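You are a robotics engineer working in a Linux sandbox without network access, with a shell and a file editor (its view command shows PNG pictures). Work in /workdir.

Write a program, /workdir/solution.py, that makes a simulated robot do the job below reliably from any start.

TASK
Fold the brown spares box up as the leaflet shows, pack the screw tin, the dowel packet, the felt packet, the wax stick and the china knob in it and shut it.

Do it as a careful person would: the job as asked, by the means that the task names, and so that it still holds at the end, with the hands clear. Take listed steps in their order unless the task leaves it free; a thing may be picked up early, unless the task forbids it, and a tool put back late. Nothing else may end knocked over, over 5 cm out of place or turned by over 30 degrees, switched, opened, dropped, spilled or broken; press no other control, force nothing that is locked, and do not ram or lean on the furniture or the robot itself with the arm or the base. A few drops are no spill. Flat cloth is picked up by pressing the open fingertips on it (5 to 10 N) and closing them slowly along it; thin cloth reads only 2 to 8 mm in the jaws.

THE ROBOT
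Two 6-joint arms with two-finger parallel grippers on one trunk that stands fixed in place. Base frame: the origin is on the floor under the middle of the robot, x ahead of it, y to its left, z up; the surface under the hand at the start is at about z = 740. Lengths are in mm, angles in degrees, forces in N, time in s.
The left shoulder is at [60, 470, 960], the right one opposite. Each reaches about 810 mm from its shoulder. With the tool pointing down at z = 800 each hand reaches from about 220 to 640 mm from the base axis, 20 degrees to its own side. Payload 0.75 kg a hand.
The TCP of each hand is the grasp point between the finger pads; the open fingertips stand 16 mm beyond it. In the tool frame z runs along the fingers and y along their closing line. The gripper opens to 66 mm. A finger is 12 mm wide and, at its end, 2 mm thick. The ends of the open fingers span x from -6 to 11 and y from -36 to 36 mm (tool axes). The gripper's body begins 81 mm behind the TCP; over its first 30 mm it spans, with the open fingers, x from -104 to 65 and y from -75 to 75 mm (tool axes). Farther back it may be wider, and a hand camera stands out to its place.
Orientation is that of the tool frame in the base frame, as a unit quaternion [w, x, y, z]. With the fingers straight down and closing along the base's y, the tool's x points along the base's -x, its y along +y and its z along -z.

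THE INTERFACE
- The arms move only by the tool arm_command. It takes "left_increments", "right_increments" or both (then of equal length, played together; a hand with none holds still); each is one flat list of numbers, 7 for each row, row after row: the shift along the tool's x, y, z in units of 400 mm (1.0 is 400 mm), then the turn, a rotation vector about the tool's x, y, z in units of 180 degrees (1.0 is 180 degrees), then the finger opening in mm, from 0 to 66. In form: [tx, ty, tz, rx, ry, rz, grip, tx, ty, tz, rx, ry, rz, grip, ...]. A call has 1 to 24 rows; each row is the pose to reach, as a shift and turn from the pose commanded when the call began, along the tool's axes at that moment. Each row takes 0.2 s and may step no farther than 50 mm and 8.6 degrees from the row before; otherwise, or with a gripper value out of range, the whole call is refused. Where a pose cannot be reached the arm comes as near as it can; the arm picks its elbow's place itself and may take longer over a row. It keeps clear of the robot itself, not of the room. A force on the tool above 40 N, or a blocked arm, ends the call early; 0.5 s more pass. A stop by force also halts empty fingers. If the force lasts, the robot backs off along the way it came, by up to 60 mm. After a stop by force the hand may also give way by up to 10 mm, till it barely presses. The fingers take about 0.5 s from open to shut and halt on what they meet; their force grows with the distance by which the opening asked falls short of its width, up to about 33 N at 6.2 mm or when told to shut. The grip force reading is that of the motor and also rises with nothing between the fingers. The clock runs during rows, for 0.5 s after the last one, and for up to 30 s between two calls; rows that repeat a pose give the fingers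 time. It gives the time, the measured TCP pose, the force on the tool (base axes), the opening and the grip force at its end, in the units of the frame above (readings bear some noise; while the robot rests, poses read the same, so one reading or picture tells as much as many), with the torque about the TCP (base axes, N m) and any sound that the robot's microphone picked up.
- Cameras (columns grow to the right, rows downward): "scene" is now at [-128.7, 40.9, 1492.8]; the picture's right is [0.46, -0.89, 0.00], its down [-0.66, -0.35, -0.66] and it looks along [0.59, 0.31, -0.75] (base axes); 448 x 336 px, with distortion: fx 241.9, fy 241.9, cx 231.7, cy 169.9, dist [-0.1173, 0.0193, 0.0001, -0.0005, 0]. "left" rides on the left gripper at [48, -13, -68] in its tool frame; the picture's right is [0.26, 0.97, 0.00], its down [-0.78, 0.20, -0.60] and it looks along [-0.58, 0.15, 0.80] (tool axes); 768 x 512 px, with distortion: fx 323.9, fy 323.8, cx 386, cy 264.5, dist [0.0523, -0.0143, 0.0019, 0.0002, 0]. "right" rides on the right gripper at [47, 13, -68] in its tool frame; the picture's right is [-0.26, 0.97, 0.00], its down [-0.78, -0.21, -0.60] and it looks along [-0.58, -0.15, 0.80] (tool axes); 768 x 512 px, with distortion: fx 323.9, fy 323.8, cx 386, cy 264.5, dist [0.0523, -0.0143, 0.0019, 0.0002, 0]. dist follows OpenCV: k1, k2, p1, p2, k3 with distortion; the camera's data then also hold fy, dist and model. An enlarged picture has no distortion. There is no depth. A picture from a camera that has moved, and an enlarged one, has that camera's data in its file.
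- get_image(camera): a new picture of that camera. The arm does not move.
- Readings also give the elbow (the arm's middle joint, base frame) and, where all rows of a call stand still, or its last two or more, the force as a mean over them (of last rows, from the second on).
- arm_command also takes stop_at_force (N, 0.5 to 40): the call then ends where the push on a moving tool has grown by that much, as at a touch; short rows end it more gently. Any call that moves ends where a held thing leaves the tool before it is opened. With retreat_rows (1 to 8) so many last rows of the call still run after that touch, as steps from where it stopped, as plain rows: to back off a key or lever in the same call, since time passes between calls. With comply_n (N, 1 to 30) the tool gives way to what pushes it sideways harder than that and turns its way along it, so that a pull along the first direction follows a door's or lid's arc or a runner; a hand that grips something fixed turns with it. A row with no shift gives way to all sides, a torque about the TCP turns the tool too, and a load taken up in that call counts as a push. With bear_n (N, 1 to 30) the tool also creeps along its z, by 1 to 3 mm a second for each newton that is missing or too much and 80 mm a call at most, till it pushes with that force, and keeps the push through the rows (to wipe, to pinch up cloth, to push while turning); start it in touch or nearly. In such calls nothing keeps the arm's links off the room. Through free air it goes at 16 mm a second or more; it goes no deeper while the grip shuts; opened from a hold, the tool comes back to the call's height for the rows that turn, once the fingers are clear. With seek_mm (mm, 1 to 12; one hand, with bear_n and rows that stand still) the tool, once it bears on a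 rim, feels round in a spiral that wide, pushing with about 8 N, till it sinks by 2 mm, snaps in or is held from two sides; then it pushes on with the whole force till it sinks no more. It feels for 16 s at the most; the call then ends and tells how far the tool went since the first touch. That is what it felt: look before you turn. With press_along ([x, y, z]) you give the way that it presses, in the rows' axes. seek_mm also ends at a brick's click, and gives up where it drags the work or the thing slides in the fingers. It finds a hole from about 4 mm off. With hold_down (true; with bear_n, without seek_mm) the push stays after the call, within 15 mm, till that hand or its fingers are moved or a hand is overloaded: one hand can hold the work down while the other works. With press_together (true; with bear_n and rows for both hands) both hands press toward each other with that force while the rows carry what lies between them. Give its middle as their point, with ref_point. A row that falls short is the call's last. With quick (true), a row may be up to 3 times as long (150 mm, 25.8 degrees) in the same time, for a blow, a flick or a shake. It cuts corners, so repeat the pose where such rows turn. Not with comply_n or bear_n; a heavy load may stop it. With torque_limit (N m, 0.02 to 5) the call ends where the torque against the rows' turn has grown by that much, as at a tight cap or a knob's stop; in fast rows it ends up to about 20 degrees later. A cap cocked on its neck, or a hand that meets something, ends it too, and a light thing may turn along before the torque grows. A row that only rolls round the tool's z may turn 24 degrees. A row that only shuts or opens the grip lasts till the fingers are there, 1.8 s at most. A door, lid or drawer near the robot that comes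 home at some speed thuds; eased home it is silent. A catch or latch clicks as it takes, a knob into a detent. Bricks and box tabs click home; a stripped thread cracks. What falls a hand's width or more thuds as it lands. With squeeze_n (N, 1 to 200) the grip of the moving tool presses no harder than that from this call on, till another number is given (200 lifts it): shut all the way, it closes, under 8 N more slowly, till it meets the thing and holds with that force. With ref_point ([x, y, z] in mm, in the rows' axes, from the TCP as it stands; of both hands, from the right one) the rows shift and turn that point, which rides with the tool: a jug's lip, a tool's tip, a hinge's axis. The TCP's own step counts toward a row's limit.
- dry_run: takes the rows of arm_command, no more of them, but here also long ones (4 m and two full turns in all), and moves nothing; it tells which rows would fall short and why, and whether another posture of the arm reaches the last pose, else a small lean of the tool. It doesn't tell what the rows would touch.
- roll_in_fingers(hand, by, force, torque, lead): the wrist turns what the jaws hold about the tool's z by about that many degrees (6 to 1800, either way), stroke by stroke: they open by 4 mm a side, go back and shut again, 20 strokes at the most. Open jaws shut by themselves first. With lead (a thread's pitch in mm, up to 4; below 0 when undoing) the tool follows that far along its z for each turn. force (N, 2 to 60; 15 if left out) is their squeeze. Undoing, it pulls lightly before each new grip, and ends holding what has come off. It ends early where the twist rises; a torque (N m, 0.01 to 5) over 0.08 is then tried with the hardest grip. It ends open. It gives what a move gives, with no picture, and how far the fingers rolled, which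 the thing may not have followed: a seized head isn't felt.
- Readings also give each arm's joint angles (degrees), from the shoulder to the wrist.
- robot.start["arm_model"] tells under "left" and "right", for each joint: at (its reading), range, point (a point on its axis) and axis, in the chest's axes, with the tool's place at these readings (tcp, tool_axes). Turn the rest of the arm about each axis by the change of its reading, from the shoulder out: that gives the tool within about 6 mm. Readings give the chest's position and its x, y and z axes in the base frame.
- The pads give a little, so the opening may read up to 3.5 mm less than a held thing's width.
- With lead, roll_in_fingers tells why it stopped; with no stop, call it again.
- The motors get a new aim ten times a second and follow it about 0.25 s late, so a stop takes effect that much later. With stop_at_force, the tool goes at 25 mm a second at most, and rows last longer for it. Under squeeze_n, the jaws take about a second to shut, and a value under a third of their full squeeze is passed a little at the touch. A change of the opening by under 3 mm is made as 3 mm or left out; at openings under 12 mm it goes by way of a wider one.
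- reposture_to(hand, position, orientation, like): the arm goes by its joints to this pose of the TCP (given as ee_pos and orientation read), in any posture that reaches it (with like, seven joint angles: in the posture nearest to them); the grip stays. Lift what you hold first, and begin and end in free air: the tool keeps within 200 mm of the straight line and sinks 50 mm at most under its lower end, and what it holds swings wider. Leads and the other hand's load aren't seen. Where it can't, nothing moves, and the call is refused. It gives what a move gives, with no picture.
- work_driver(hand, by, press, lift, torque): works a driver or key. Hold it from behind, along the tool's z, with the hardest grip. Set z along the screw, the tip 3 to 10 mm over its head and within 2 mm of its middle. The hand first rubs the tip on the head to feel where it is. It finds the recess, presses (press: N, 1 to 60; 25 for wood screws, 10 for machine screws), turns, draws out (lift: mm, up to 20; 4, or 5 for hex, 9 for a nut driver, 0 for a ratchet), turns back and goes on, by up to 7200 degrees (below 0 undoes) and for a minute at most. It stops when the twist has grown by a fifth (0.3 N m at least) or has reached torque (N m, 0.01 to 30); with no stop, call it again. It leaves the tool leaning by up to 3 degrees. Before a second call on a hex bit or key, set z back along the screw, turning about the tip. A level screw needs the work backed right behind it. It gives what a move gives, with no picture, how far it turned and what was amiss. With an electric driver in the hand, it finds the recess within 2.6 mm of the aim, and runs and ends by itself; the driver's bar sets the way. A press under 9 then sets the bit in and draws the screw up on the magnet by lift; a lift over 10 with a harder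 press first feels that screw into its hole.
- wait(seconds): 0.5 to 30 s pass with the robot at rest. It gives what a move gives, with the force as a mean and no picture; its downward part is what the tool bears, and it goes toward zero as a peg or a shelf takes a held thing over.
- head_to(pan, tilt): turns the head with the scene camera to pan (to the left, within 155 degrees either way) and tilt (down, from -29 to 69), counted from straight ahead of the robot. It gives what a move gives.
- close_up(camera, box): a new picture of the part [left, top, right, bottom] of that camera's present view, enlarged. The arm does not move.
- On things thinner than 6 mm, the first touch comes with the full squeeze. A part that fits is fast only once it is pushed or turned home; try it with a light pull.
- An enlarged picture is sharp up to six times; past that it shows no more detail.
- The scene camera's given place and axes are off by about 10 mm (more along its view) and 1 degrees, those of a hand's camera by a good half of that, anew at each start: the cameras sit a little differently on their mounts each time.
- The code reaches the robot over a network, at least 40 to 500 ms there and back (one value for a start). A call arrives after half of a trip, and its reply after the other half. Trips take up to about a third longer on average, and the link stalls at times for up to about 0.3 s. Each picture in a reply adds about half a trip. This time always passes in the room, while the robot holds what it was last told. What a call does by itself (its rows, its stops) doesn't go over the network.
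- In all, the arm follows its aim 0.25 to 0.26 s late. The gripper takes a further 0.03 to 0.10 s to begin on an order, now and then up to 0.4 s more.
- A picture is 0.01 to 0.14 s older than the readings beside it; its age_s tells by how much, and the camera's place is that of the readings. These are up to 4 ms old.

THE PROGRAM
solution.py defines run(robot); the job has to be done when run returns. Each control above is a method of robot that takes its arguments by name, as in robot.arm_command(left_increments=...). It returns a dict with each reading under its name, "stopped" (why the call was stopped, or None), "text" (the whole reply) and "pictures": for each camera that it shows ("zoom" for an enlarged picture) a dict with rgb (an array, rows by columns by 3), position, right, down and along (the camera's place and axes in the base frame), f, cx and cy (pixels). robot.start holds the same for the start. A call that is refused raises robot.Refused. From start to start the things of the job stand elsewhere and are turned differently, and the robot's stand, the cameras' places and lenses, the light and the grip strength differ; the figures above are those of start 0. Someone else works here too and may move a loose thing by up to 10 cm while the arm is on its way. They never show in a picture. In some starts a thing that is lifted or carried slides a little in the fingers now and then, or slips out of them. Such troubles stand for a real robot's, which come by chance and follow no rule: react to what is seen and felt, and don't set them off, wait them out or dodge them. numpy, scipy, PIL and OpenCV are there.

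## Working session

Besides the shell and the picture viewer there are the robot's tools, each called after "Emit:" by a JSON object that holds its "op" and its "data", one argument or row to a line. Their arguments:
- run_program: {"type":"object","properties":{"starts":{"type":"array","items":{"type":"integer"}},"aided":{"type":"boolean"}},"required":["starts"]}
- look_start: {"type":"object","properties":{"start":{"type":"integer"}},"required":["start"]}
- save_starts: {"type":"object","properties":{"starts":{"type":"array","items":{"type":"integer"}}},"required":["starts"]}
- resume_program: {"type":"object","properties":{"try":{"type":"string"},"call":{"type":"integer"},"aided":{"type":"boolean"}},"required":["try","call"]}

Start 0 reads:
time_s: 0.0
left_ee_pos: [384.8, 284.9, 1039.5]
left_orientation: [-0.004, 0.0, 1.0, 0.003]
left_ft_force: [-0.1, -0.5, -0.2]
left_ft_torque: [0.01, 0.04, 0.0]
left_grip_width: 66.0
left_finger_force: 0.0
left_joint angles: [29.7, 3.3, 0.0, 90.0, -0.1, 87.4, 29.6]
left_elbow: [125.9, 432.1, 1256.0]
right_ee_pos: [345.2, -77.0, 1000.0]
right_orientation: [-0.004, -0.001, 1.0, -0.007]
right_ft_force: [0.3, -0.7, -0.1]
right_ft_torque: [0.0, -0.03, -0.04]
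right_grip_width: 66.0
right_finger_force: 0.1
right_joint angles: [54.0, 26.9, 0.0, 63.2, 0.0, 90.8, 53.9]
right_elbow: [171.0, -317.0, 1201.1]
chest position: [0.1, 0.2, 959.8]
chest axes: [[1.0, 0.0, 0.0], [0.0, 1.0, 0.0], [0.0, 0.0, 1.0]]
head pan, tilt: [27.5, 48.5]
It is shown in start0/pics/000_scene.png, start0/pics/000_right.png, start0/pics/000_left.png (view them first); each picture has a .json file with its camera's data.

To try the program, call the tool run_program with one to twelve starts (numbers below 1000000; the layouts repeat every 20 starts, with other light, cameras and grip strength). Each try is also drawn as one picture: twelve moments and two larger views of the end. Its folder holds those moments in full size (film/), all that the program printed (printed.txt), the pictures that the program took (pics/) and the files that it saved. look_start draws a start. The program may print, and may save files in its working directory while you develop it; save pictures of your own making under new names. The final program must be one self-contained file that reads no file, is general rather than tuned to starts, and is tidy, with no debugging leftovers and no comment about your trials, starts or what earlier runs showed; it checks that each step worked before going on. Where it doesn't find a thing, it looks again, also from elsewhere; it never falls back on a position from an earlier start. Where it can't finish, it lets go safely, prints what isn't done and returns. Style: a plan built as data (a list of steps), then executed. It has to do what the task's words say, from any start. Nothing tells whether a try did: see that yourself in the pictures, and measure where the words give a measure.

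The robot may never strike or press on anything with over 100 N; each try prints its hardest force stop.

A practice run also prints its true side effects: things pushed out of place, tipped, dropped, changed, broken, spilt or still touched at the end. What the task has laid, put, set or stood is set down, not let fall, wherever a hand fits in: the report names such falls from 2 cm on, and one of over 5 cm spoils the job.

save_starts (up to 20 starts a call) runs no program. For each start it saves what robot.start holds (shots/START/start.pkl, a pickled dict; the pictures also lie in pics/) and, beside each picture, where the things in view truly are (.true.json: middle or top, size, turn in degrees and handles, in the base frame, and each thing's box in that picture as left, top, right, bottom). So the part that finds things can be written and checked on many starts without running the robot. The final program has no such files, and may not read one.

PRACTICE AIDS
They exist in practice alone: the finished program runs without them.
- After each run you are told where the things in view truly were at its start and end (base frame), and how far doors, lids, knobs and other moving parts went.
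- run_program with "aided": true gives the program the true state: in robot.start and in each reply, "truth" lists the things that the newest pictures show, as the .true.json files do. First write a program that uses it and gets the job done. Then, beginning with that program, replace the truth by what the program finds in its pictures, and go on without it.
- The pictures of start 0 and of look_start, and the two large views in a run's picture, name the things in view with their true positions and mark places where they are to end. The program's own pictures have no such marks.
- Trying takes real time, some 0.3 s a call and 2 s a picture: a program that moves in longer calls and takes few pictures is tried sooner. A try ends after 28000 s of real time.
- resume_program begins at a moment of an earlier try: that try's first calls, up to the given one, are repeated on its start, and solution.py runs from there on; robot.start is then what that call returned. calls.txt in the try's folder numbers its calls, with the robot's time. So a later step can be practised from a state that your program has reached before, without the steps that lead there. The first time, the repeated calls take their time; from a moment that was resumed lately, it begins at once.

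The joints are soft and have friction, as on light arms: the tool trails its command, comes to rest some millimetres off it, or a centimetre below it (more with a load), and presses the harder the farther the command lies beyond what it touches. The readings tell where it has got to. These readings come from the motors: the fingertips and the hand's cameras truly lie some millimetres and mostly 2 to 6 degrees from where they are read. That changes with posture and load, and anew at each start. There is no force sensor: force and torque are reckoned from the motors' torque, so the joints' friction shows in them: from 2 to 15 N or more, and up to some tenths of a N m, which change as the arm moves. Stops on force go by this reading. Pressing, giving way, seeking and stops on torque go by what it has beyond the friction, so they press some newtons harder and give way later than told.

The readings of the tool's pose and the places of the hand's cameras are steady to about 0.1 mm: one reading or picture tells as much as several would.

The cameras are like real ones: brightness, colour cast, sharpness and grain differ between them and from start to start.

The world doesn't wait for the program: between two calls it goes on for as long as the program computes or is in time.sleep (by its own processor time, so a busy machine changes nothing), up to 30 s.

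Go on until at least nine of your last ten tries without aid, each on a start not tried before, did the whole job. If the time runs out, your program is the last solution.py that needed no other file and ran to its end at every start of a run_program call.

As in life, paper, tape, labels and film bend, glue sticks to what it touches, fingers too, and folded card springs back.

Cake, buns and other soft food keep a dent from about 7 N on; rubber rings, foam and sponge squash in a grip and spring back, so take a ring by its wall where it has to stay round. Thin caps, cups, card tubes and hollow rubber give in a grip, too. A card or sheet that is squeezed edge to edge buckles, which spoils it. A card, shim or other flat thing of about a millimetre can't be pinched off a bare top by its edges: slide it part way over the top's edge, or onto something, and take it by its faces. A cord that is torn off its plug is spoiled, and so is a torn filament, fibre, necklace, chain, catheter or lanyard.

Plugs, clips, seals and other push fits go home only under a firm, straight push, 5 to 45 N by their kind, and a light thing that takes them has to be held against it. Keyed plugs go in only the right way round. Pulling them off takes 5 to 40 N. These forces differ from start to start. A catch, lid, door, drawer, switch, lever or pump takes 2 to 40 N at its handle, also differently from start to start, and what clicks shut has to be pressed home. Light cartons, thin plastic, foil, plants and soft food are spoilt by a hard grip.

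```bash
cd /workdir; ls -laR . | head -60; nproc; free -g; python3 -V
```

```text
.:
total 16
drwxr-xr-x  4 agent agent 4096 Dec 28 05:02 .
drwxr-xr-x 22 root  root  4096 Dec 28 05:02 ..
drwxr-xr-x  2 agent agent 4096 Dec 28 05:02 pics
drwxr-xr-x  3 agent agent 4096 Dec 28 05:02 start0

./pics:
total 8
drwxr-xr-x 2 agent agent 4096 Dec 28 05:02 .
drwxr-xr-x 4 agent agent 4096 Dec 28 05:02 ..

./start0:
total 12
drwxr-xr-x 3 agent agent 4096 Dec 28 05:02 .
drwxr-xr-x 4 agent agent 4096 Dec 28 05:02 ..
drwxr-xr-x 2 agent agent 4096 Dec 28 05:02 pics

./start0/pics:
total 1372
drwxr-xr-x 2 agent agent   4096 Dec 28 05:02 .
drwxr-xr-x 3 agent agent   4096 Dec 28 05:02 ..
-rw-r--r-- 1 agent agent    273 Jan  1  1970 000_left.json
-rw-r--r-- 1 agent agent 595796 Jan  1  1970 000_left.png
-rw-r--r-- 1 agent agent    276 Jan  1  1970 000_right.json
-rw-r--r-- 1 agent agent 530228 Jan  1  1970 000_right.png
-rw-r--r-- 1 agent agent    273 Jan  1  1970 000_scene.json
-rw-r--r-- 1 agent agent 252100 Jan  1  1970 000_scene.png
2
               total        used        free      shared  buff/cache   available
Mem:               3           0           3           0           0           3
Swap:              0           0           0
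Python 3.13.15
```

View /workdir/start0/pics/000_scene.png

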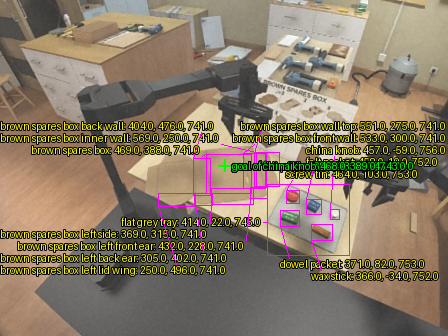

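View /workdir/start0/pics/000_right.png

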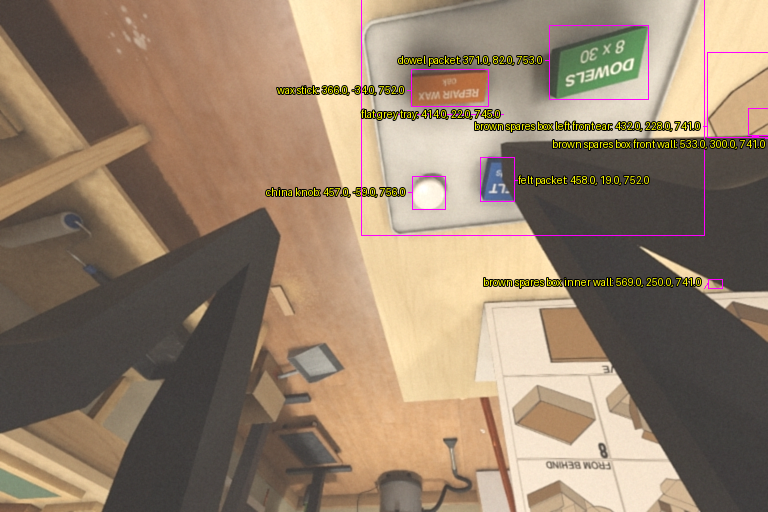

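View /workdir/start0/pics/000_left.png

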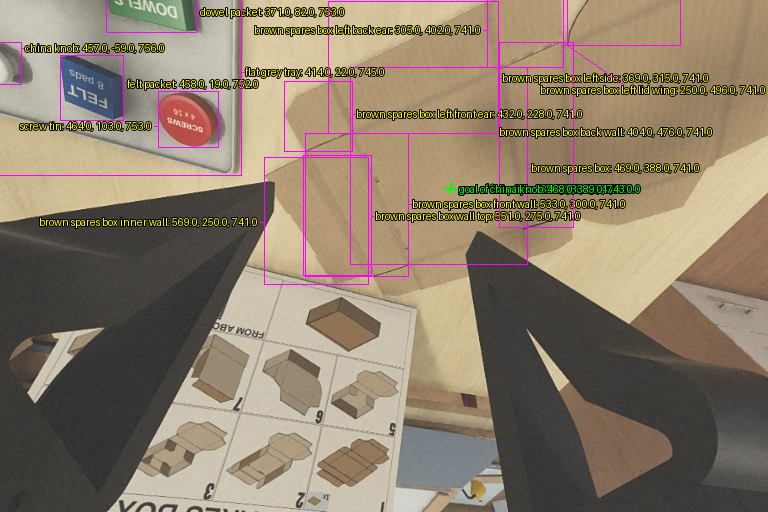

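Emit:
{"op": "save_starts", "data": {
  "starts": [0,1,2,3,4,5,6,7,8,9,10,11,12,13,14,15,16,17,18,19]
}}

```text
shots/0: start.pkl, pics/000_scene.true.json, pics/000_right.true.json, pics/000_left.true.json
shots/1: start.pkl, pics/000_scene.true.json, pics/000_right.true.json, pics/000_left.true.json
shots/2: start.pkl, pics/000_scene.true.json, pics/000_right.true.json, pics/000_left.true.json
shots/3: start.pkl, pics/000_scene.true.json, pics/000_right.true.json, pics/000_left.true.json
shots/4: start.pkl, pics/000_scene.true.json, pics/000_right.true.json, pics/000_left.true.json
shots/5: start.pkl, pics/000_scene.true.json, pics/000_right.true.json, pics/000_left.true.json
shots/6: start.pkl, pics/000_scene.true.json, pics/000_right.true.json, pics/000_left.true.json
shots/7: start.pkl, pics/000_scene.true.json, pics/000_right.true.json, pics/000_left.true.json
shots/8: start.pkl, pics/000_scene.true.json, pics/000_right.true.json, pics/000_left.true.json
shots/9: start.pkl, pics/000_scene.true.json, pics/000_right.true.json, pics/000_left.true.json
shots/10: start.pkl, pics/000_scene.true.json, pics/000_right.true.json, pics/000_left.true.json
shots/11: start.pkl, pics/000_scene.true.json, pics/000_right.true.json, pics/000_left.true.json
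shots/12: start.pkl, pics/000_scene.true.json, pics/000_right.true.json, pics/000_left.true.json
shots/13: start.pkl, pics/000_scene.true.json, pics/000_right.true.json, pics/000_left.true.json
shots/14: start.pkl, pics/000_scene.true.json, pics/000_right.true.json, pics/000_left.true.json
shots/15: start.pkl, pics/000_scene.true.json, pics/000_right.true.json, pics/000_left.true.json
shots/16: start.pkl, pics/000_scene.true.json, pics/000_right.true.json, pics/000_left.true.json
shots/17: start.pkl, pics/000_scene.true.json, pics/000_right.true.json, pics/000_left.true.json
shots/18: start.pkl, pics/000_scene.true.json, pics/000_right.true.json, pics/000_left.true.json
shots/19: start.pkl, pics/000_scene.true.json, pics/000_right.true.json, pics/000_left.true.json
```

```bash
cd /workdir; cat start0/pics/*.json; ls -R shots | head -40; pip list 2>/dev/null
```

```text
{"position": [337.7, 272.4, 1108.2], "right": [-0.2557, 0.9668, 0.0086], "down": [0.7816, 0.2014, 0.5904], "along": [0.569, 0.1577, -0.8071], "f": 323.9, "cx": 386.0, "cy": 264.5, "fy": 323.8, "dist": [0.0523, -0.0143, 0.0019, 0.0002, 0], "model": "radial", "age_s": 0.113}{"position": [298.1, -62.3, 1068.9], "right": [0.2531, 0.9673, -0.0156], "down": [0.7824, -0.1952, 0.5915], "along": [0.5691, -0.1618, -0.8061], "f": 323.9, "cx": 386.0, "cy": 264.5, "fy": 323.8, "dist": [0.0523, -0.0143, 0.0019, 0.0002, 0], "model": "radial", "age_s": 0.116}{"position": [-128.7, 40.9, 1492.8], "right": [0.4624, -0.8867, 0.0], "down": [-0.664, -0.3463, -0.6627], "along": [0.5876, 0.3064, -0.7489], "f": 241.9, "cx": 231.7, "cy": 169.9, "fy": 241.9, "dist": [-0.1173, 0.0193, 0.0001, -0.0005, 0], "model": "radial", "age_s": 0.09}shots:
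0
1
10
11
12
13
14
15
16
17
18
19
2
3
4
5
6
7
8
9

shots/0:
pics
start.pkl

shots/0/pics:
000_left.json
000_left.png
000_left.true.json
000_right.json
000_right.png
000_right.true.json
000_scene.json
000_scene.png
000_scene.true.json

shots/1:
pics
start.pkl
```

```bash
cd /workdir; cat shots/0/pics/000_scene.true.json; echo; python3 -c "
import pickle
d=pickle.load(open('shots/0/start.pkl','rb'))
for k,v in d.items():
    if k=='pictures':
        for c,p in v.items(): print(c,{a:(b if a!='rgb' else b.shape) for a,b in p.items()})
    else: print(k,v)
import scipy,cv2,numpy,PIL
print(scipy.__version__,cv2.__version__,numpy.__version__,PIL.__version__)
"; python3 -c "import matplotlib"; python3 -c "import mujoco"; python3 -c "import numba"; which gcc g++
```

```text
{"time_s": 0.0, "things": [{"name": "brown spares box", "centre": [469.0, 388.0, 741.0], "size": [193.0, 163.0, 3.0], "yaw": 36.0, "tilt": 0, "foot_top_z": [740.0, 743.0], "box": [206, 154, 251, 193]}, {"name": "screw tin", "centre": [464.0, 103.0, 753.0], "size": [49.0, 49.0, 19.0], "yaw": -92.0, "tilt": 0, "foot_top_z": [744.0, 763.0], "box": [286, 190, 299, 203]}, {"name": "brown spares box inside", "top": [468.0, 389.0, 743.0], "size": [166.0, 126.0], "yaw": 36.0}, {"name": "dowel packet", "centre": [371.0, 82.0, 753.0], "size": [60.0, 34.0, 18.0], "yaw": -86.0, "tilt": 0, "foot_top_z": [744.0, 762.0], "box": [280, 210, 299, 226]}, {"name": "felt packet", "centre": [458.0, 19.0, 752.0], "size": [40.0, 40.0, 17.0], "yaw": -100.0, "tilt": 0, "foot_top_z": [744.0, 761.0], "box": [306, 199, 321, 214]}, {"name": "wax stick", "centre": [366.0, -34.0, 752.0], "size": [62.0, 22.0, 17.0], "yaw": -97.0, "tilt": 0, "foot_top_z": [744.0, 761.0], "box": [311, 224, 332, 240]}, {"name": "china knob", "centre": [457.0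, -59.0, 756.0], "size": [33.0, 33.0, 24.0], "yaw": -92.0, "tilt": 0, "foot_top_z": [744.0, 768.0], "box": [330, 209, 339, 219]}, {"name": "flat grey tray", "centre": [414.0, 22.0, 745.0], "size": [250.0, 200.0, 10.0], "yaw": -92.0, "tilt": 0, "foot_top_z": [740.0, 750.0], "box": [267, 184, 349, 255]}, {"name": "brown spares box left side", "centre": [369.0, 315.0, 741.0], "moves": "turns", "axis": [-0.59, 0.81, 0.0], "pivot": [391.0, 331.0, 741.0], "now": 0.0, "shut_open": [90.0, 0.0], "box": [211, 188, 253, 204]}, {"name": "brown spares box left front ear", "centre": [432.0, 228.0, 741.0], "handles": [[454.0, 216.0, 741.0]], "moves": "turns", "axis": [-0.81, -0.59, 0.0], "pivot": [414.0, 251.0, 741.0], "now": -0.0, "shut_open": [90.0, 0.0], "box": [250, 187, 267, 198]}, {"name": "brown spares box left back ear", "centre": [305.0, 402.0, 741.0], "handles": [[301.0, 426.0, 741.0]], "moves": "turns", "axis": [0.81, 0.59, 0.0], "pivot": [322.0, 378.0, 741.0], "now": 0.0, "shut_open": [90.0, 0.0], "box": [195, 193, 212, 205]}, {"name": "brown spares box front wall", "centre": [533.0, 300.0, 741.0], "moves": "turns", "axis": [-0.81, -0.59, 0.0], "pivot": [517.0, 322.0, 741.0], "now": -0.0, "shut_open": [90.0, 0.0], "box": [243, 153, 265, 188]}, {"name": "brown spares box wall top", "centre": [551.0, 275.0, 741.0], "moves": "turns", "axis": [-0.81, -0.59, 0.0], "pivot": [549.0, 278.0, 741.0], "now": -0.0, "shut_open": [90.0, 0.0], "box": [254, 153, 266, 186]}, {"name": "brown spares box inner wall", "centre": [569.0, 250.0, 741.0], "handles": [[581.0, 235.0, 741.0]], "moves": "turns", "axis": [-0.81, -0.59, 0.0], "pivot": [553.0, 272.0, 741.0], "now": -0.0, "shut_open": [90.0, 0.0], "box": [256, 152, 279, 186]}, {"name": "brown spares box back wall", "centre": [404.0, 476.0,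 741.0], "moves": "turns", "axis": [0.81, 0.59, 0.0], "pivot": [421.0, 454.0, 741.0], "now": -0.0, "shut_open": [90.0, 0.0], "box": [193, 158, 210, 195]}, {"name": "brown spares box left lid wing", "centre": [250.0, 496.0, 741.0], "handles": [[228.0, 496.0, 741.0]], "moves": "turns", "axis": [-0.59, 0.81, 0.0], "pivot": [269.0, 506.0, 741.0], "now": 0.0, "shut_open": [90.0, 0.0], "box": [158, 193, 194, 206]}]}
stopped None
text time_s: 0.0
left_ee_pos: [384.8, 284.9, 1039.5]
left_orientation: [-0.004, 0.0, 1.0, 0.003]
left_ft_force: [-0.1, -0.5, -0.2]
left_ft_torque: [0.01, 0.04, 0.0]
left_grip_width: 66.0
left_finger_force: 0.0
left_joint angles: [29.7, 3.3, 0.0, 90.0, -0.1, 87.4, 29.6]
left_elbow: [125.9, 432.1, 1256.0]
right_ee_pos: [345.2, -77.0, 1000.0]
right_orientation: [-0.004, -0.001, 1.0, -0.007]
right_ft_force: [0.3, -0.7, -0.1]
right_ft_torque: [0.0, -0.03, -0.04]
right_grip_width: 66.0
right_finger_force: 0.1
right_joint angles: [54.0, 26.9, 0.0, 63.2, 0.0, 90.8, 53.9]
right_elbow: [171.0, -317.0, 1201.1]
chest position: [0.1, 0.2, 959.8]
chest axes: [[1.0, 0.0, 0.0], [0.0, 1.0, 0.0], [0.0, 0.0, 1.0]]
head pan, tilt: [27.5, 48.5]
time_s 0.0
left_ee_pos [384.8, 284.9, 1039.5]
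left_orientation [-0.004, 0.0, 1.0, 0.003]
left_ft_force [-0.1, -0.5, -0.2]
left_ft_torque [0.01, 0.04, 0.0]
left_grip_width 66.0
left_finger_force 0.0
left_joint angles [29.7, 3.3, 0.0, 90.0, -0.1, 87.4, 29.6]
left_elbow [125.9, 432.1, 1256.0]
right_ee_pos [345.2, -77.0, 1000.0]
right_orientation [-0.004, -0.001, 1.0, -0.007]
right_ft_force [0.3, -0.7, -0.1]
right_ft_torque [0.0, -0.03, -0.04]
right_grip_width 66.0
right_finger_force 0.1
right_joint angles [54.0, 26.9, 0.0, 63.2, 0.0, 90.8, 53.9]
right_elbow [171.0, -317.0, 1201.1]
chest position [0.1, 0.2, 959.8]
chest axes [[1.0, 0.0, 0.0], [0.0, 1.0, 0.0], [0.0, 0.0, 1.0]]
head pan, tilt [27.5, 48.5]
scene {'position': array([-128.7,   40.9, 1492.8]), 'right': array([ 0.4624, -0.8867,  0.    ]), 'down': array([-0.664 , -0.3463, -0.6627]), 'along': array([ 0.5876,  0.3064, -0.7489]), 'f': 241.9, 'cx': 231.7, 'cy': 169.9, 'fy': 241.9, 'dist': array([-1.173e-01,  1.930e-02,  1.000e-04, -5.000e-04,  0.000e+00]), 'model': 'radial', 'age_s': 0.09, 'rgb': (336, 448, 3)}
right {'position': array([ 298.1,  -62.3, 1068.9]), 'right': array([ 0.2531,  0.9673, -0.0156]), 'down': array([ 0.7824, -0.1952,  0.5915]), 'along': array([ 0.5691, -0.1618, -0.8061]), 'f': 323.9, 'cx': 386.0, 'cy': 264.5, 'fy': 323.8, 'dist': array([ 0.0523, -0.0143,  0.0019,  0.0002,  0.    ]), 'model': 'radial', 'age_s': 0.116, 'rgb': (512, 768, 3)}
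left {'position': array([ 337.7,  272.4, 1108.2]), 'right': array([-0.2557,  0.9668,  0.0086]), 'down': array([0.7816, 0.2014, 0.5904]), 'along': array([ 0.569 ,  0.1577, -0.8071]), 'f': 323.9, 'cx': 386.0, 'cy': 264.5, 'fy': 323.8, 'dist': array([ 0.0523, -0.0143,  0.0019,  0.0002,  0.    ]), 'model': 'radial', 'age_s': 0.113, 'rgb': (512, 768, 3)}
arm_model {'left': {'at': [29.69, 3.25, 0.0, 89.98, -0.07, 87.42, 29.6], 'range': [[-175.0, 175.0], [-104.0, 70.0], [0.0, 0.0], [2.0, 178.0], [-175.0, 175.0], [-105.0, 126.0], [-175.0, 175.0]], 'point': [[60.0, 470.0, -48.0], [60.0, 470.0, 0.0], [60.0, 470.0, 0.0], [126.4, 432.1, 296.1], [299.9, 333.2, 284.8], [386.7, 283.8, 279.2], [385.7, 284.5, 174.5]], 'axis': [[0.0, 0.0, -1.0], [0.4952, 0.8688, 0.0], [0.0, 0.0, 0.0], [0.4952, 0.8688, 0.0], [-0.8674, 0.4945, 0.0565], [0.4953, 0.8687, 0.0011], [0.0094, -0.0067, 0.9999]], 'slides': [False, False, False, False, False, False, False], 'tcp': [384.9, 285.1, 79.5], 'tool_axes': [[-1.0, 0.0008, 0.0086], [0.0008, 1.0, 0.0067], [-0.0086, 0.0067, -0.9999]]}, 'right': {'at': [54.04, 26.9, 0.0, 63.2, -0.01, 90.84, 53.89], 'range': [[-175.0, 175.0], [-104.0, 70.0], [0.0, 0.0], [2.0, 178.0], [-175.0, 175.0], [-105.0, 126.0], [-175.0, 175.0]], 'point': [[60.0, -470.0, -48.1], [60.0, -470.0, 0.0], [60.0, -470.0, 0.0], [170.9, -317.1, 240.6], [288.3, -155.2, 240.2], [347.0, -74.3, 240.0], [346.0, -75.7, 135.3]], 'axis': [[0.0, 0.0, 1.0], [-0.8095, 0.5872, 0.0], [0.0, 0.0, 0.0], [-0.8095, 0.5872, 0.0], [0.5872, 0.8095, -0.0018], [-0.8095, 0.5872, -0.0002], [-0.0095, -0.0135, -0.9999]], 'slides': [False, False, False, False, False, False, False], 'tcp': [345.2, -77.0, 40.3], 'tool_axes': [[-1.0, -0.0019, 0.0087], [-0.002, 0.9999, -0.0134], [-0.0087, -0.0135, -0.9999]]}}
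1.16.1 4.12.0 2.3.5 12.3.0Traceback (most recent call last):
  File "<string>", line 1, in <module>
    import matplotlib
ModuleNotFoundError: No module named 'matplotlib'
Traceback (most recent call last):
  File "<string>", line 1, in <module>
    import numba
ModuleNotFoundError: No module named 'numba'
which: no gcc in (/usr/local/sbin:/usr/local/bin:/usr/sbin:/usr/bin:/sbin:/bin)
which: no g++ in (/usr/local/sbin:/usr/local/bin:/usr/sbin:/usr/bin:/sbin:/bin)
```

```bash
cd /workdir; mkdir -p v; python3 -c "
from PIL import Image
ims=[Image.open(f'shots/{i}/pics/000_scene.png') for i in range(20)]
for k in range(2):
    W=Image.new('RGB',(448*4,336*3))
    for i,im in enumerate(ims[k*12:k*12+12]): W.paste(im,((i%4)*448,(i//4)*336))
    W.save(f'v/scenes{k}.png')
"
```

```text
(no output)
```

View /workdir/v/scenes0.png

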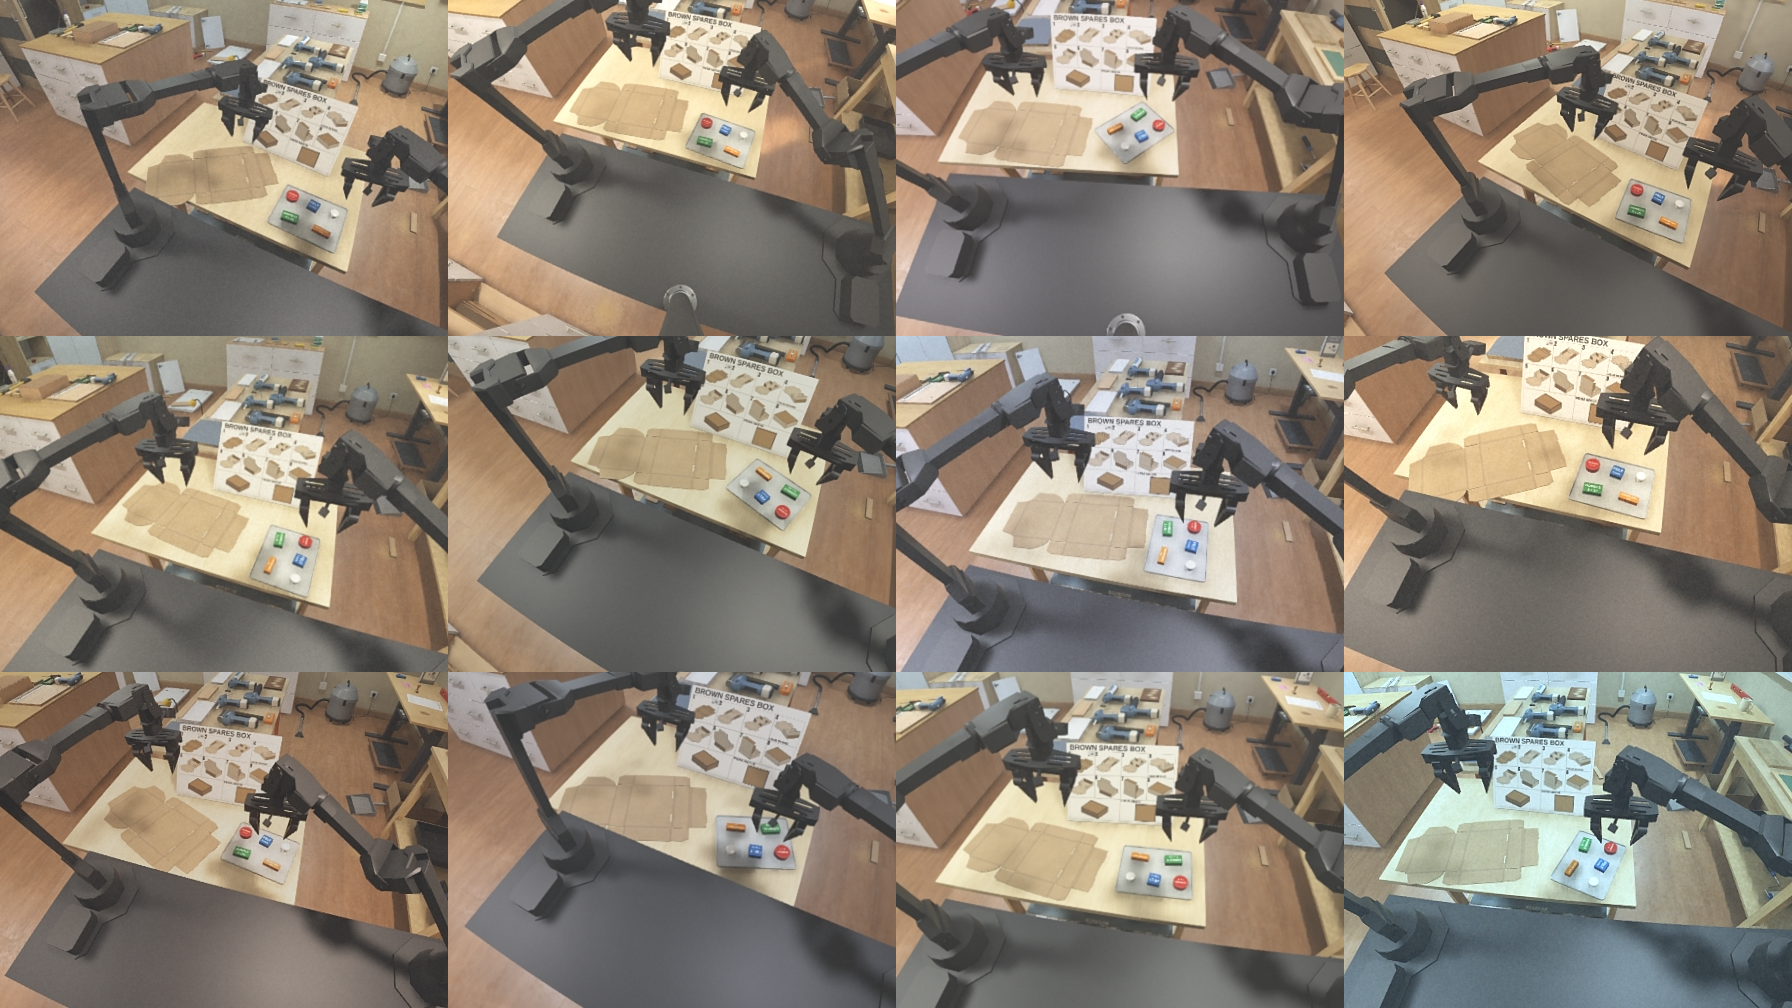

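View /workdir/v/scenes1.png

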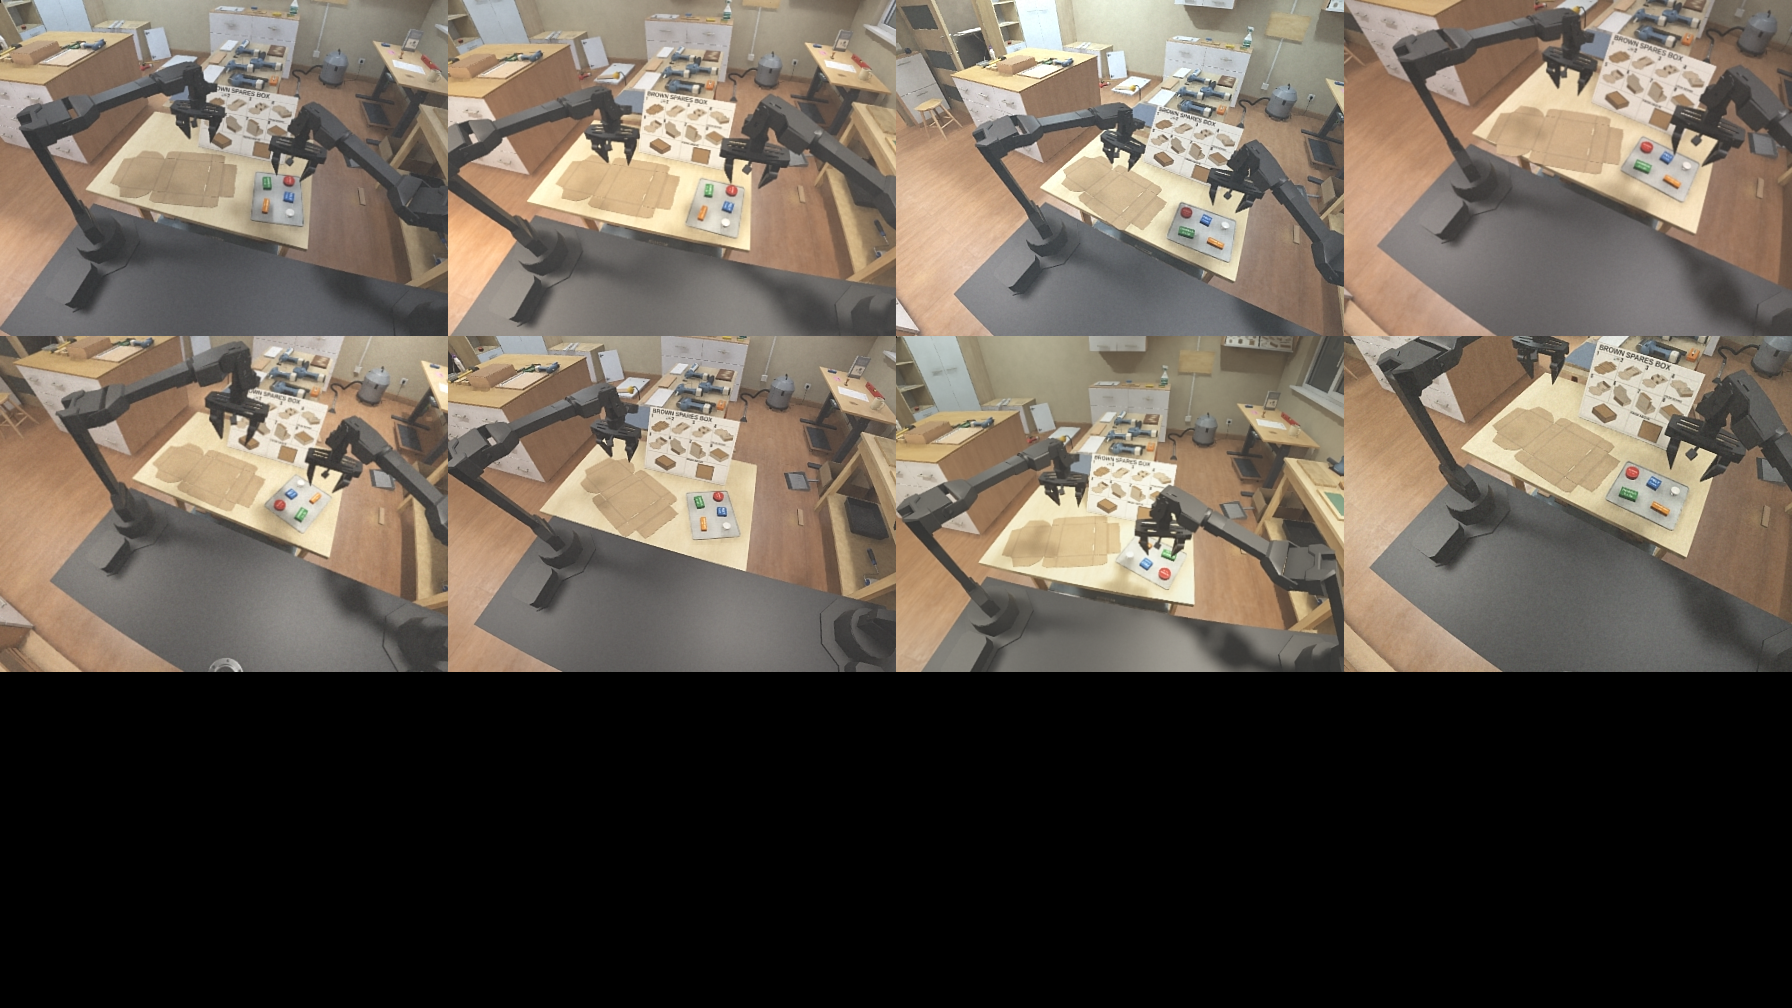

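```bash
cd /workdir; cat > tab.py <<'E'
import json,pickle
for i in range(20):
    T={}
    for c in ('scene','left','right'):
        for t in json.load(open(f'shots/{i}/pics/000_{c}.true.json'))['things']: T[t['name']]=t
    d=pickle.load(open(f'shots/{i}/start.pkl','rb'))
    b=T['brown spares box']; tr=T['flat grey tray']
    print(i,'box',b['centre'],b['size'],b['yaw'],'tray',tr['centre'],tr['yaw'],'L',d['left_ee_pos'],'R',d['right_ee_pos'],d['head pan, tilt'],d['chest position'])
    print('    ',[(n.split()[0],T[n]['centre'],T[n]['size'],T[n]['yaw']) for n in ('screw tin','dowel packet','felt packet','wax stick','china knob') if n in T])
names=set()
for i in range(20):
    for c in ('scene','left','right'):
        for t in json.load(open(f'shots/{i}/pics/000_{c}.true.json'))['things']: names.add(t['name'])
print(sorted(names))
E
python3 tab.py
```

```text
0 box [469.0, 388.0, 741.0] [193.0, 163.0, 3.0] 36.0 tray [414.0, 22.0, 745.0] -92.0 L [384.8, 284.9, 1039.5] R [345.2, -77.0, 1000.0] [27.5, 48.5] [0.1, 0.2, 959.8]
     [('screw', [464.0, 103.0, 753.0], [49.0, 49.0, 19.0], -92.0), ('dowel', [371.0, 82.0, 753.0], [60.0, 34.0, 18.0], -86.0), ('felt', [458.0, 19.0, 752.0], [40.0, 40.0, 17.0], -100.0), ('wax', [366.0, -34.0, 752.0], [62.0, 22.0, 17.0], -97.0), ('china', [457.0, -59.0, 756.0], [33.0, 33.0, 24.0], -92.0)]
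1 box [451.0, 396.0, 741.0] [193.0, 163.0, 3.0] 6.0 tray [399.0, 18.0, 745.0] -96.0 L [312.8, 278.5, 1122.7] R [354.3, -1.4, 999.6] [18.2, 62.4] [0.1, 0.2, 960.1]
     [('screw', [453.0, 96.0, 753.0], [49.0, 49.0, 19.0], -96.0), ('dowel', [359.0, 80.0, 753.0], [60.0, 34.0, 18.0], -90.0), ('felt', [442.0, 12.0, 752.0], [40.0, 40.0, 17.0], -104.0), ('wax', [347.0, -35.0, 752.0], [62.0, 22.0, 17.0], -101.0), ('china', [437.0, -66.0, 756.0], [33.0, 33.0, 24.0], -96.0)]
2 box [432.0, 387.0, 741.0] [193.0, 163.0, 3.0] -5.0 tray [454.0, 14.0, 745.0] 132.0 L [341.9, 312.6, 1030.9] R [349.0, -59.1, 1031.7] [3.2, 60.6] [-0.1, -0.1, 960.0]
     [('screw', [475.0, -79.0, 753.0], [49.0, 49.0, 19.0], 132.0), ('dowel', [527.0, 1.0, 753.0], [60.0, 34.0, 18.0], 138.0), ('felt', [420.0, -14.0, 752.0], [40.0, 40.0, 17.0], 124.0), ('wax', [450.0, 88.0, 752.0], [62.0, 22.0, 17.0], 127.0), ('china', [366.0, 43.0, 756.0], [33.0, 33.0, 24.0], 132.0)]
3 box [455.0, 399.0, 741.0] [193.0, 163.0, 3.0] -17.0 tray [424.0, 24.0, 745.0] -85.0 L [318.7, 271.5, 1077.1] R [287.3, -40.4, 1072.5] [29.5, 48.9] [0.0, 0.1, 960.1]
     [('screw', [462.0, 111.0, 753.0], [49.0, 49.0, 19.0], -85.0), ('dowel', [373.0, 78.0, 753.0], [60.0, 34.0, 18.0], -79.0), ('felt', [468.0, 27.0, 752.0], [40.0, 40.0, 17.0], -93.0), ('wax', [384.0, -38.0, 752.0], [62.0, 22.0, 17.0], -90.0), ('china', [477.0, -51.0, 756.0], [33.0, 33.0, 24.0], -85.0)]
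4 box [479.0, 398.0, 741.0] [193.0, 163.0, 3.0] -7.0 tray [408.0, 12.0, 745.0] 176.0 L [312.5, 344.5, 1091.8] R [287.9, -37.7, 1075.2] [19.5, 44.7] [-0.1, 0.0, 959.9]
     [('screw', [487.0, -39.0, 753.0], [49.0, 49.0, 19.0], 176.0), ('dowel', [469.0, 54.0, 753.0], [60.0, 34.0, 18.0], -178.0), ('felt', [403.0, -32.0, 752.0], [40.0, 40.0, 17.0], 168.0), ('wax', [353.0, 62.0, 752.0], [62.0, 22.0, 17.0], 171.0), ('china', [325.0, -28.0, 756.0], [33.0, 33.0, 24.0], 176.0)]
5 box [466.0, 350.0, 741.0] [193.0, 163.0, 3.0] 19.0 tray [458.0, -26.0, 745.0] 71.0 L [350.6, 293.6, 1071.0] R [344.0, -82.6, 1000.2] [26.3, 58.1] [-0.0, 0.0, 960.0]
     [('screw', [387.0, -89.0, 753.0], [49.0, 49.0, 19.0], 71.0), ('dowel', [482.0, -96.0, 753.0], [60.0, 34.0, 18.0], 77.0), ('felt', [417.0, -10.0, 752.0], [40.0, 40.0, 17.0], 63.0), ('wax', [521.0, 14.0, 752.0], [62.0, 22.0, 17.0], 66.0), ('china', [441.0, 65.0, 756.0], [33.0, 33.0, 24.0], 71.0)]
6 box [484.0, 311.0, 741.0] [193.0, 163.0, 3.0] 5.0 tray [443.0, -6.0, 745.0] 179.0 L [314.3, 275.9, 1121.5] R [288.3, -29.9, 1068.0] [11.9, 45.9] [0.0, -0.0, 960.0]
     [('screw', [525.0, -54.0, 753.0], [49.0, 49.0, 19.0], 179.0), ('dowel', [502.0, 39.0, 753.0], [60.0, 34.0, 18.0], -175.0), ('felt', [440.0, -50.0, 752.0], [40.0, 40.0, 17.0], 171.0), ('wax', [386.0, 41.0, 752.0], [62.0, 22.0, 17.0], 174.0), ('china', [362.0, -51.0, 756.0], [33.0, 33.0, 24.0], 179.0)]Traceback (most recent call last):
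  File "/workdir/tab.py", line 7, in <module>
    b=T['brown spares box']; tr=T['flat grey tray']
                                ~^^^^^^^^^^^^^^^^^^
KeyError: 'flat grey tray'
```

```bash
cd /workdir; cat > solution.py <<'E'
import numpy as np
def run(robot):
    print(robot.start['truth'])
    r=robot.get_image(camera='scene')
    r=robot.close_up(camera='scene',box=[250,75,370,175])
    r=robot.close_up(camera='scene',box=[130,120,290,220])
    r=robot.close_up(camera='left',box=[100,250,440,512])
    r=robot.close_up(camera='left',box=[240,0,768,330])
    print(r['text'])
    for k,p in r['pictures'].items(): print(k,{a:(b if a!='rgb' else b.shape) for a,b in p.items()})
    print([x for x in dir(robot) if not x.startswith('_')])
E
```

```text
(no output)
```

Emit:
{"op": "run_program", "data": {
  "starts": [0],
  "aided": true
}}

```text
start 0: the program ran to its end; ended at 1 s after 5 calls; force stops 0; side effects: none; picture: runs/002_start0/film.png
truly, at the start (base frame, mm): brown spares box middle [469.0, 388.0, 741.0], turned 36.0 degrees; screw tin middle [464.0, 103.0, 753.0], turned -92.0 degrees; brown spares box inside top [468.0, 389.0, 743.0], turned 36.0 degrees; dowel packet middle [371.0, 82.0, 753.0], turned -86.0 degrees; felt packet middle [458.0, 19.0, 752.0], turned -100.0 degrees; wax stick middle [366.0, -34.0, 752.0], turned -97.0 degrees; china knob middle [457.0, -59.0, 756.0], turned -92.0 degrees; flat grey tray middle [414.0, 22.0, 745.0], turned -92.0 degrees; brown spares box left side middle [369.0, 315.0, 741.0], turned to 0.0 degrees (shut 90.0, open 0.0); brown spares box left front ear middle [432.0, 228.0, 741.0], turned to -0.0 degrees (shut 90.0, open 0.0); brown spares box left back ear middle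 [305.0, 402.0, 741.0], turned to 0.0 degrees (shut 90.0, open 0.0); brown spares box front wall middle [533.0, 300.0, 741.0], turned to -0.0 degrees (shut 90.0, open 0.0); brown spares box wall top middle [551.0, 275.0, 741.0], turned to -0.0 degrees (shut 90.0, open 0.0); brown spares box inner wall middle [569.0, 250.0, 741.0], turned to -0.0 degrees (shut 90.0, open 0.0); brown spares box back wall middle [404.0, 476.0, 741.0], turned to -0.0 degrees (shut 90.0, open 0.0); brown spares box left lid wing middle [250.0, 496.0, 741.0], turned to 0.0 degrees (shut 90.0, open 0.0)
truly, at the end (base frame, mm): brown spares box middle [469.0, 388.0, 741.0], turned 36.0 degrees; screw tin middle [464.0, 103.0, 753.0], turned -92.0 degrees; brown spares box inside top [468.0, 389.0, 743.0], turned 36.0 degrees; dowel packet middle [371.0, 82.0, 753.0], turned -86.0 degrees; felt packet middle [458.0, 19.0, 752.0], turned -100.0 degrees; wax stick middle [366.0, -34.0, 752.0], turned -97.0 degrees; china knob middle [457.0, -59.0, 756.0], turned -92.0 degrees; flat grey tray middle [414.0, 22.0, 745.0], turned -92.0 degrees; brown spares box left side middle [369.0, 315.0, 741.0], turned to 0.0 degrees (shut 90.0, open 0.0); brown spares box left front ear middle [432.0, 228.0, 741.0], turned to -0.0 degrees (shut 90.0, open 0.0); brown spares box left back ear middle [305.0, 402.0, 741.0], turned to 0.0 degrees (shut 90.0, open 0.0); brown spares box front wall middle [533.0, 300.0, 741.0], turned to -0.0 degrees (shut 90.0, open 0.0); brown spares box wall top middle [551.0, 275.0, 741.0], turned to -0.0 degrees (shut 90.0, open 0.0); brown spares box inner wall middle [569.0, 250.0, 741.0], turned to -0.0 degrees (shut 90.0, open 0.0); brown spares box back wall middle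 [404.0, 476.0, 741.0], turned to -0.0 degrees (shut 90.0, open 0.0); brown spares box left lid wing middle [250.0, 496.0, 741.0], turned to 0.0 degrees (shut 90.0, open 0.0)
truly, parts that move: brown spares box left side turns from 90 (shut) to 0 (open) degrees: 0 at the start, 0 to 0 on the way, 0 at the end; brown spares box left front ear turns from 90 (shut) to 0 (open) degrees: -0 at the start, -0 to -0 on the way, -0 at the end; brown spares box left back ear turns from 90 (shut) to 0 (open) degrees: 0 at the start, 0 to 0 on the way, 0 at the end; brown spares box front wall turns from 90 (shut) to 0 (open) degrees: -0 at the start, -0 to -0 on the way, -0 at the end; brown spares box wall top turns from 90 (shut) to 0 (open) degrees: -0 at the start, -0 to -0 on the way, -0 at the end; brown spares box inner wall turns from 90 (shut) to 0 (open) degrees: -0 at the start, -0 to -0 on the way, -0 at the end; brown spares box back wall turns from 90 (shut) to 0 (open) degrees: -0 at the start, -0 to -0 on the way, -0 at the end; brown spares box left lid wing turns from 90 (shut) to 0 (open) degrees: 0 at the start, 0 to 0 on the way, 0 at the end
.0, 40.0, 17.0], 'yaw': -100.0, 'tilt': 0, 'foot_top_z': [744.0, 761.0]}, {'name': 'wax stick', 'centre': [366.0, -34.0, 752.0], 'size': [62.0, 22.0, 17.0], 'yaw': -97.0, 'tilt': 0, 'foot_top_z': [744.0, 761.0]}, {'name': 'china knob', 'centre': [457.0, -59.0, 756.0], 'size': [33.0, 33.0, 24.0], 'yaw': -92.0, 'tilt': 0, 'foot_top_z': [744.0, 768.0]}, {'name': 'flat grey tray', 'centre': [414.0, 22.0, 745.0], 'size': [250.0, 200.0, 10.0], 'yaw': -92.0, 'tilt': 0, 'foot_top_z': [740.0, 750.0]}, {'name': 'brown spares box left side', 'centre': [369.0, 315.0, 741.0], 'moves': 'turns', 'axis': [-0.59, 0.81, 0.0], 'pivot':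 [391.0, 331.0, 741.0], 'now': 0.0, 'shut_open': [90.0, 0.0]}, {'name': 'brown spares box left front ear', 'centre': [432.0, 228.0, 741.0], 'handles': [[454.0, 216.0, 741.0]], 'moves': 'turns', 'axis': [-0.81, -0.59, 0.0], 'pivot': [414.0, 251.0, 741.0], 'now': -0.0, 'shut_open': [90.0, 0.0]}, {'name': 'brown spares box left back ear', 'centre': [305.0, 402.0, 741.0], 'handles': [[301.0, 426.0, 741.0]], 'moves': 'turns', 'axis': [0.81, 0.59, 0.0], 'pivot': [322.0, 378.0, 741.0], 'now': 0.0, 'shut_open': [90.0, 0.0]}, {'name': 'brown spares box front wall', 'centre': [533.0, 300.0, 741.0], 'moves': 'turns', 'axis': [-0.81, -0.59, 0.0], 'pivot': [517.0, 322.0, 741.0], 'now': -0.0, 'shut_open': [90.0, 0.0]}, {'name': 'brown spares box wall top', 'centre': [551.0, 275.0, 741.0], 'moves': 'turns', 'axis': [-0.81, -0.59, 0.0], 'pivot': [549.0, 278.0, 741.0], 'now': -0.0, 'shut_open': [90.0, 0.0]}, {'name': 'brown spares box inner wall', 'centre': [569.0, 250.0, 741.0], 'handles': [[581.0, 235.0, 741.0]], 'moves': 'turns', 'axis': [-0.81, -0.59, 0.0], 'pivot': [553.0, 272.0, 741.0], 'now': -0.0, 'shut_open': [90.0, 0.0]}, {'name': 'brown spares box back wall', 'centre': [404.0, 476.0, 741.0], 'moves': 'turns', 'axis': [0.81, 0.59, 0.0], 'pivot': [421.0, 454.0, 741.0], 'now': -0.0, 'shut_open': [90.0, 0.0]}, {'name': 'brown spares box left lid wing', 'centre': [250.0, 496.0, 741.0], 'handles': [[228.0, 496.0, 741.0]], 'moves': 'turns', 'axis': [-0.59, 0.81, 0.0], 'pivot': [269.0, 506.0, 741.0], 'now': 0.0, 'shut_open': [90.0, 0.0]}]
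1.51 times; it has an f, cx and cy of its own
zoom {'position': array([ 337.7,  272.4, 1108.2]), 'right': array([-0.2557,  0.9667,  0.0087]), 'down': array([0.7816, 0.2015, 0.5903]), 'along': array([ 0.569 ,  0.1578, -0.8071]), 'f': 487.6, 'cx': 217.1, 'cy': 389.7, 'age_s': 0.098, 'rgb': (512, 768, 3)}
['Refused', 'start']
```

```bash
cd /workdir; sed -i "s/tr=T\['flat grey tray'\]/tr=T.get('flat grey tray',{'centre':0,'yaw':0})/" tab.py; python3 tab.py | grep -v '^   ' | tail -15; ls -R runs; cat runs/002_start0/calls.txt
```

```text
6 box [484.0, 311.0, 741.0] [193.0, 163.0, 3.0] 5.0 tray [443.0, -6.0, 745.0] 179.0 L [314.3, 275.9, 1121.5] R [288.3, -29.9, 1068.0] [11.9, 45.9] [0.0, -0.0, 960.0]
7 box [423.0, 401.0, 741.0] [193.0, 163.0, 3.0] 30.0 tray 0 0 L [377.2, 438.2, 998.5] R [290.1, -2.0, 1057.2] [14.4, 59.0] [0.1, 0.0, 960.0]
8 box [398.0, 423.0, 741.0] [193.0, 163.0, 3.0] -24.0 tray [403.0, 51.0, 745.0] -100.0 L [369.6, 368.6, 1079.5] R [288.1, 31.6, 999.4] [16.0, 54.3] [-0.1, 0.1, 960.0]
9 box [380.0, 404.0, 741.0] [193.0, 163.0, 3.0] 23.0 tray [388.0, 25.0, 745.0] 113.0 L [405.5, 342.0, 1010.5] R [289.4, -4.4, 945.2] [25.2, 57.4] [0.1, 0.1, 960.0]
10 box [448.0, 405.0, 741.0] [193.0, 163.0, 3.0] -8.0 tray [447.0, 18.0, 745.0] 92.0 L [322.8, 266.9, 1122.6] R [351.2, -46.0, 1027.7] [10.1, 47.3] [-0.0, 0.1, 959.8]
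11 box [449.0, 404.0, 741.0] [193.0, 163.0, 3.0] 11.0 tray [427.0, 8.0, 745.0] 160.0 L [337.3, 297.1, 1127.2] R [286.5, -42.4, 1039.3] [5.7, 49.1] [0.0, -0.1, 959.8]
12 box [468.0, 365.0, 741.0] [193.0, 163.0, 3.0] 10.0 tray [463.0, -15.0, 745.0] -173.0 L [379.2, 261.3, 1054.3] R [353.6, -19.9, 999.9] [16.1, 45.8] [-0.0, -0.0, 959.9]
13 box [463.0, 362.0, 741.0] [193.0, 163.0, 3.0] 0.0 tray [434.0, -13.0, 745.0] 176.0 L [325.0, 304.6, 1031.8] R [283.6, -62.2, 1077.7] [13.1, 47.0] [-0.0, -0.0, 959.9]
14 box [429.0, 404.0, 741.0] [193.0, 163.0, 3.0] -11.0 tray [418.0, 13.0, 745.0] -87.0 L [348.5, 343.2, 1012.3] R [353.9, -8.2, 999.8] [28.4, 44.2] [-0.0, -0.0, 959.9]
15 box [437.0, 340.0, 741.0] [193.0, 163.0, 3.0] 16.0 tray [467.0, -19.0, 745.0] -96.0 L [384.7, 324.7, 1028.6] R [286.6, -43.4, 1043.6] [27.9, 55.5] [-0.1, 0.1, 959.9]
16 box [448.0, 349.0, 741.0] [193.0, 163.0, 3.0] -3.0 tray [470.0, -26.0, 745.0] -19.0 L [289.7, 204.7, 1120.2] R [349.5, -55.9, 1000.6] [24.4, 55.5] [-0.2, -0.2, 960.1]
17 box [413.0, 380.0, 741.0] [193.0, 163.0, 3.0] -29.0 tray 0 0 L [338.8, 346.1, 1058.7] R [392.4, -612.9, 986.6] [16.8, 52.2] [-0.1, 0.1, 960.0]
18 box [489.0, 378.0, 741.0] [193.0, 163.0, 3.0] 15.0 tray [446.0, 29.0, 745.0] 68.0 L [389.4, 321.3, 1056.7] R [289.7, 3.8, 1000.0] [11.1, 40.8] [-0.0, 0.1, 959.9]
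19 box [458.0, 397.0, 741.0] [193.0, 163.0, 3.0] -9.0 tray [431.0, 43.0, 745.0] -90.0 L [412.9, 435.8, 1071.0] R [289.5, -18.5, 1063.3] [28.3, 57.5] [0.0, -0.2, 960.0]
['brown spares box', 'brown spares box back wall', 'brown spares box front wall', 'brown spares box inner wall', 'brown spares box inside', 'brown spares box left back ear', 'brown spares box left front ear', 'brown spares box left lid wing', 'brown spares box left side', 'brown spares box lid', 'brown spares box right back ear', 'brown spares box right front ear', 'brown spares box right side', 'brown spares box wall top', 'china knob', 'dowel packet', 'felt packet', 'flat grey tray', 'screw tin', 'wax stick']
runs:
002_start0

runs/002_start0:
calls.txt
film
film.png
pics
printed.txt
solution.py

runs/002_start0/film:
00_0s.png
01_0s.png
02_0s.png
03_0s.png
04_0s.png
05_0s.png
06_0s.png
07_0s.png
08_0s.png
09_1s.png
10_1s.png
11_1s.png

runs/002_start0/pics:
000_left.json
000_left.png
000_right.json
000_right.png
000_scene.json
000_scene.png
001_scene.json
001_scene.png
002_zoom.json
002_zoom.png
003_zoom.json
003_zoom.png
004_zoom.json
004_zoom.png
005_zoom.json
005_zoom.png
1 0.1 s get_image
2 0.3 s close_up
3 0.6 s close_up
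4 0.8 s close_up
5 1.0 s close_up
```

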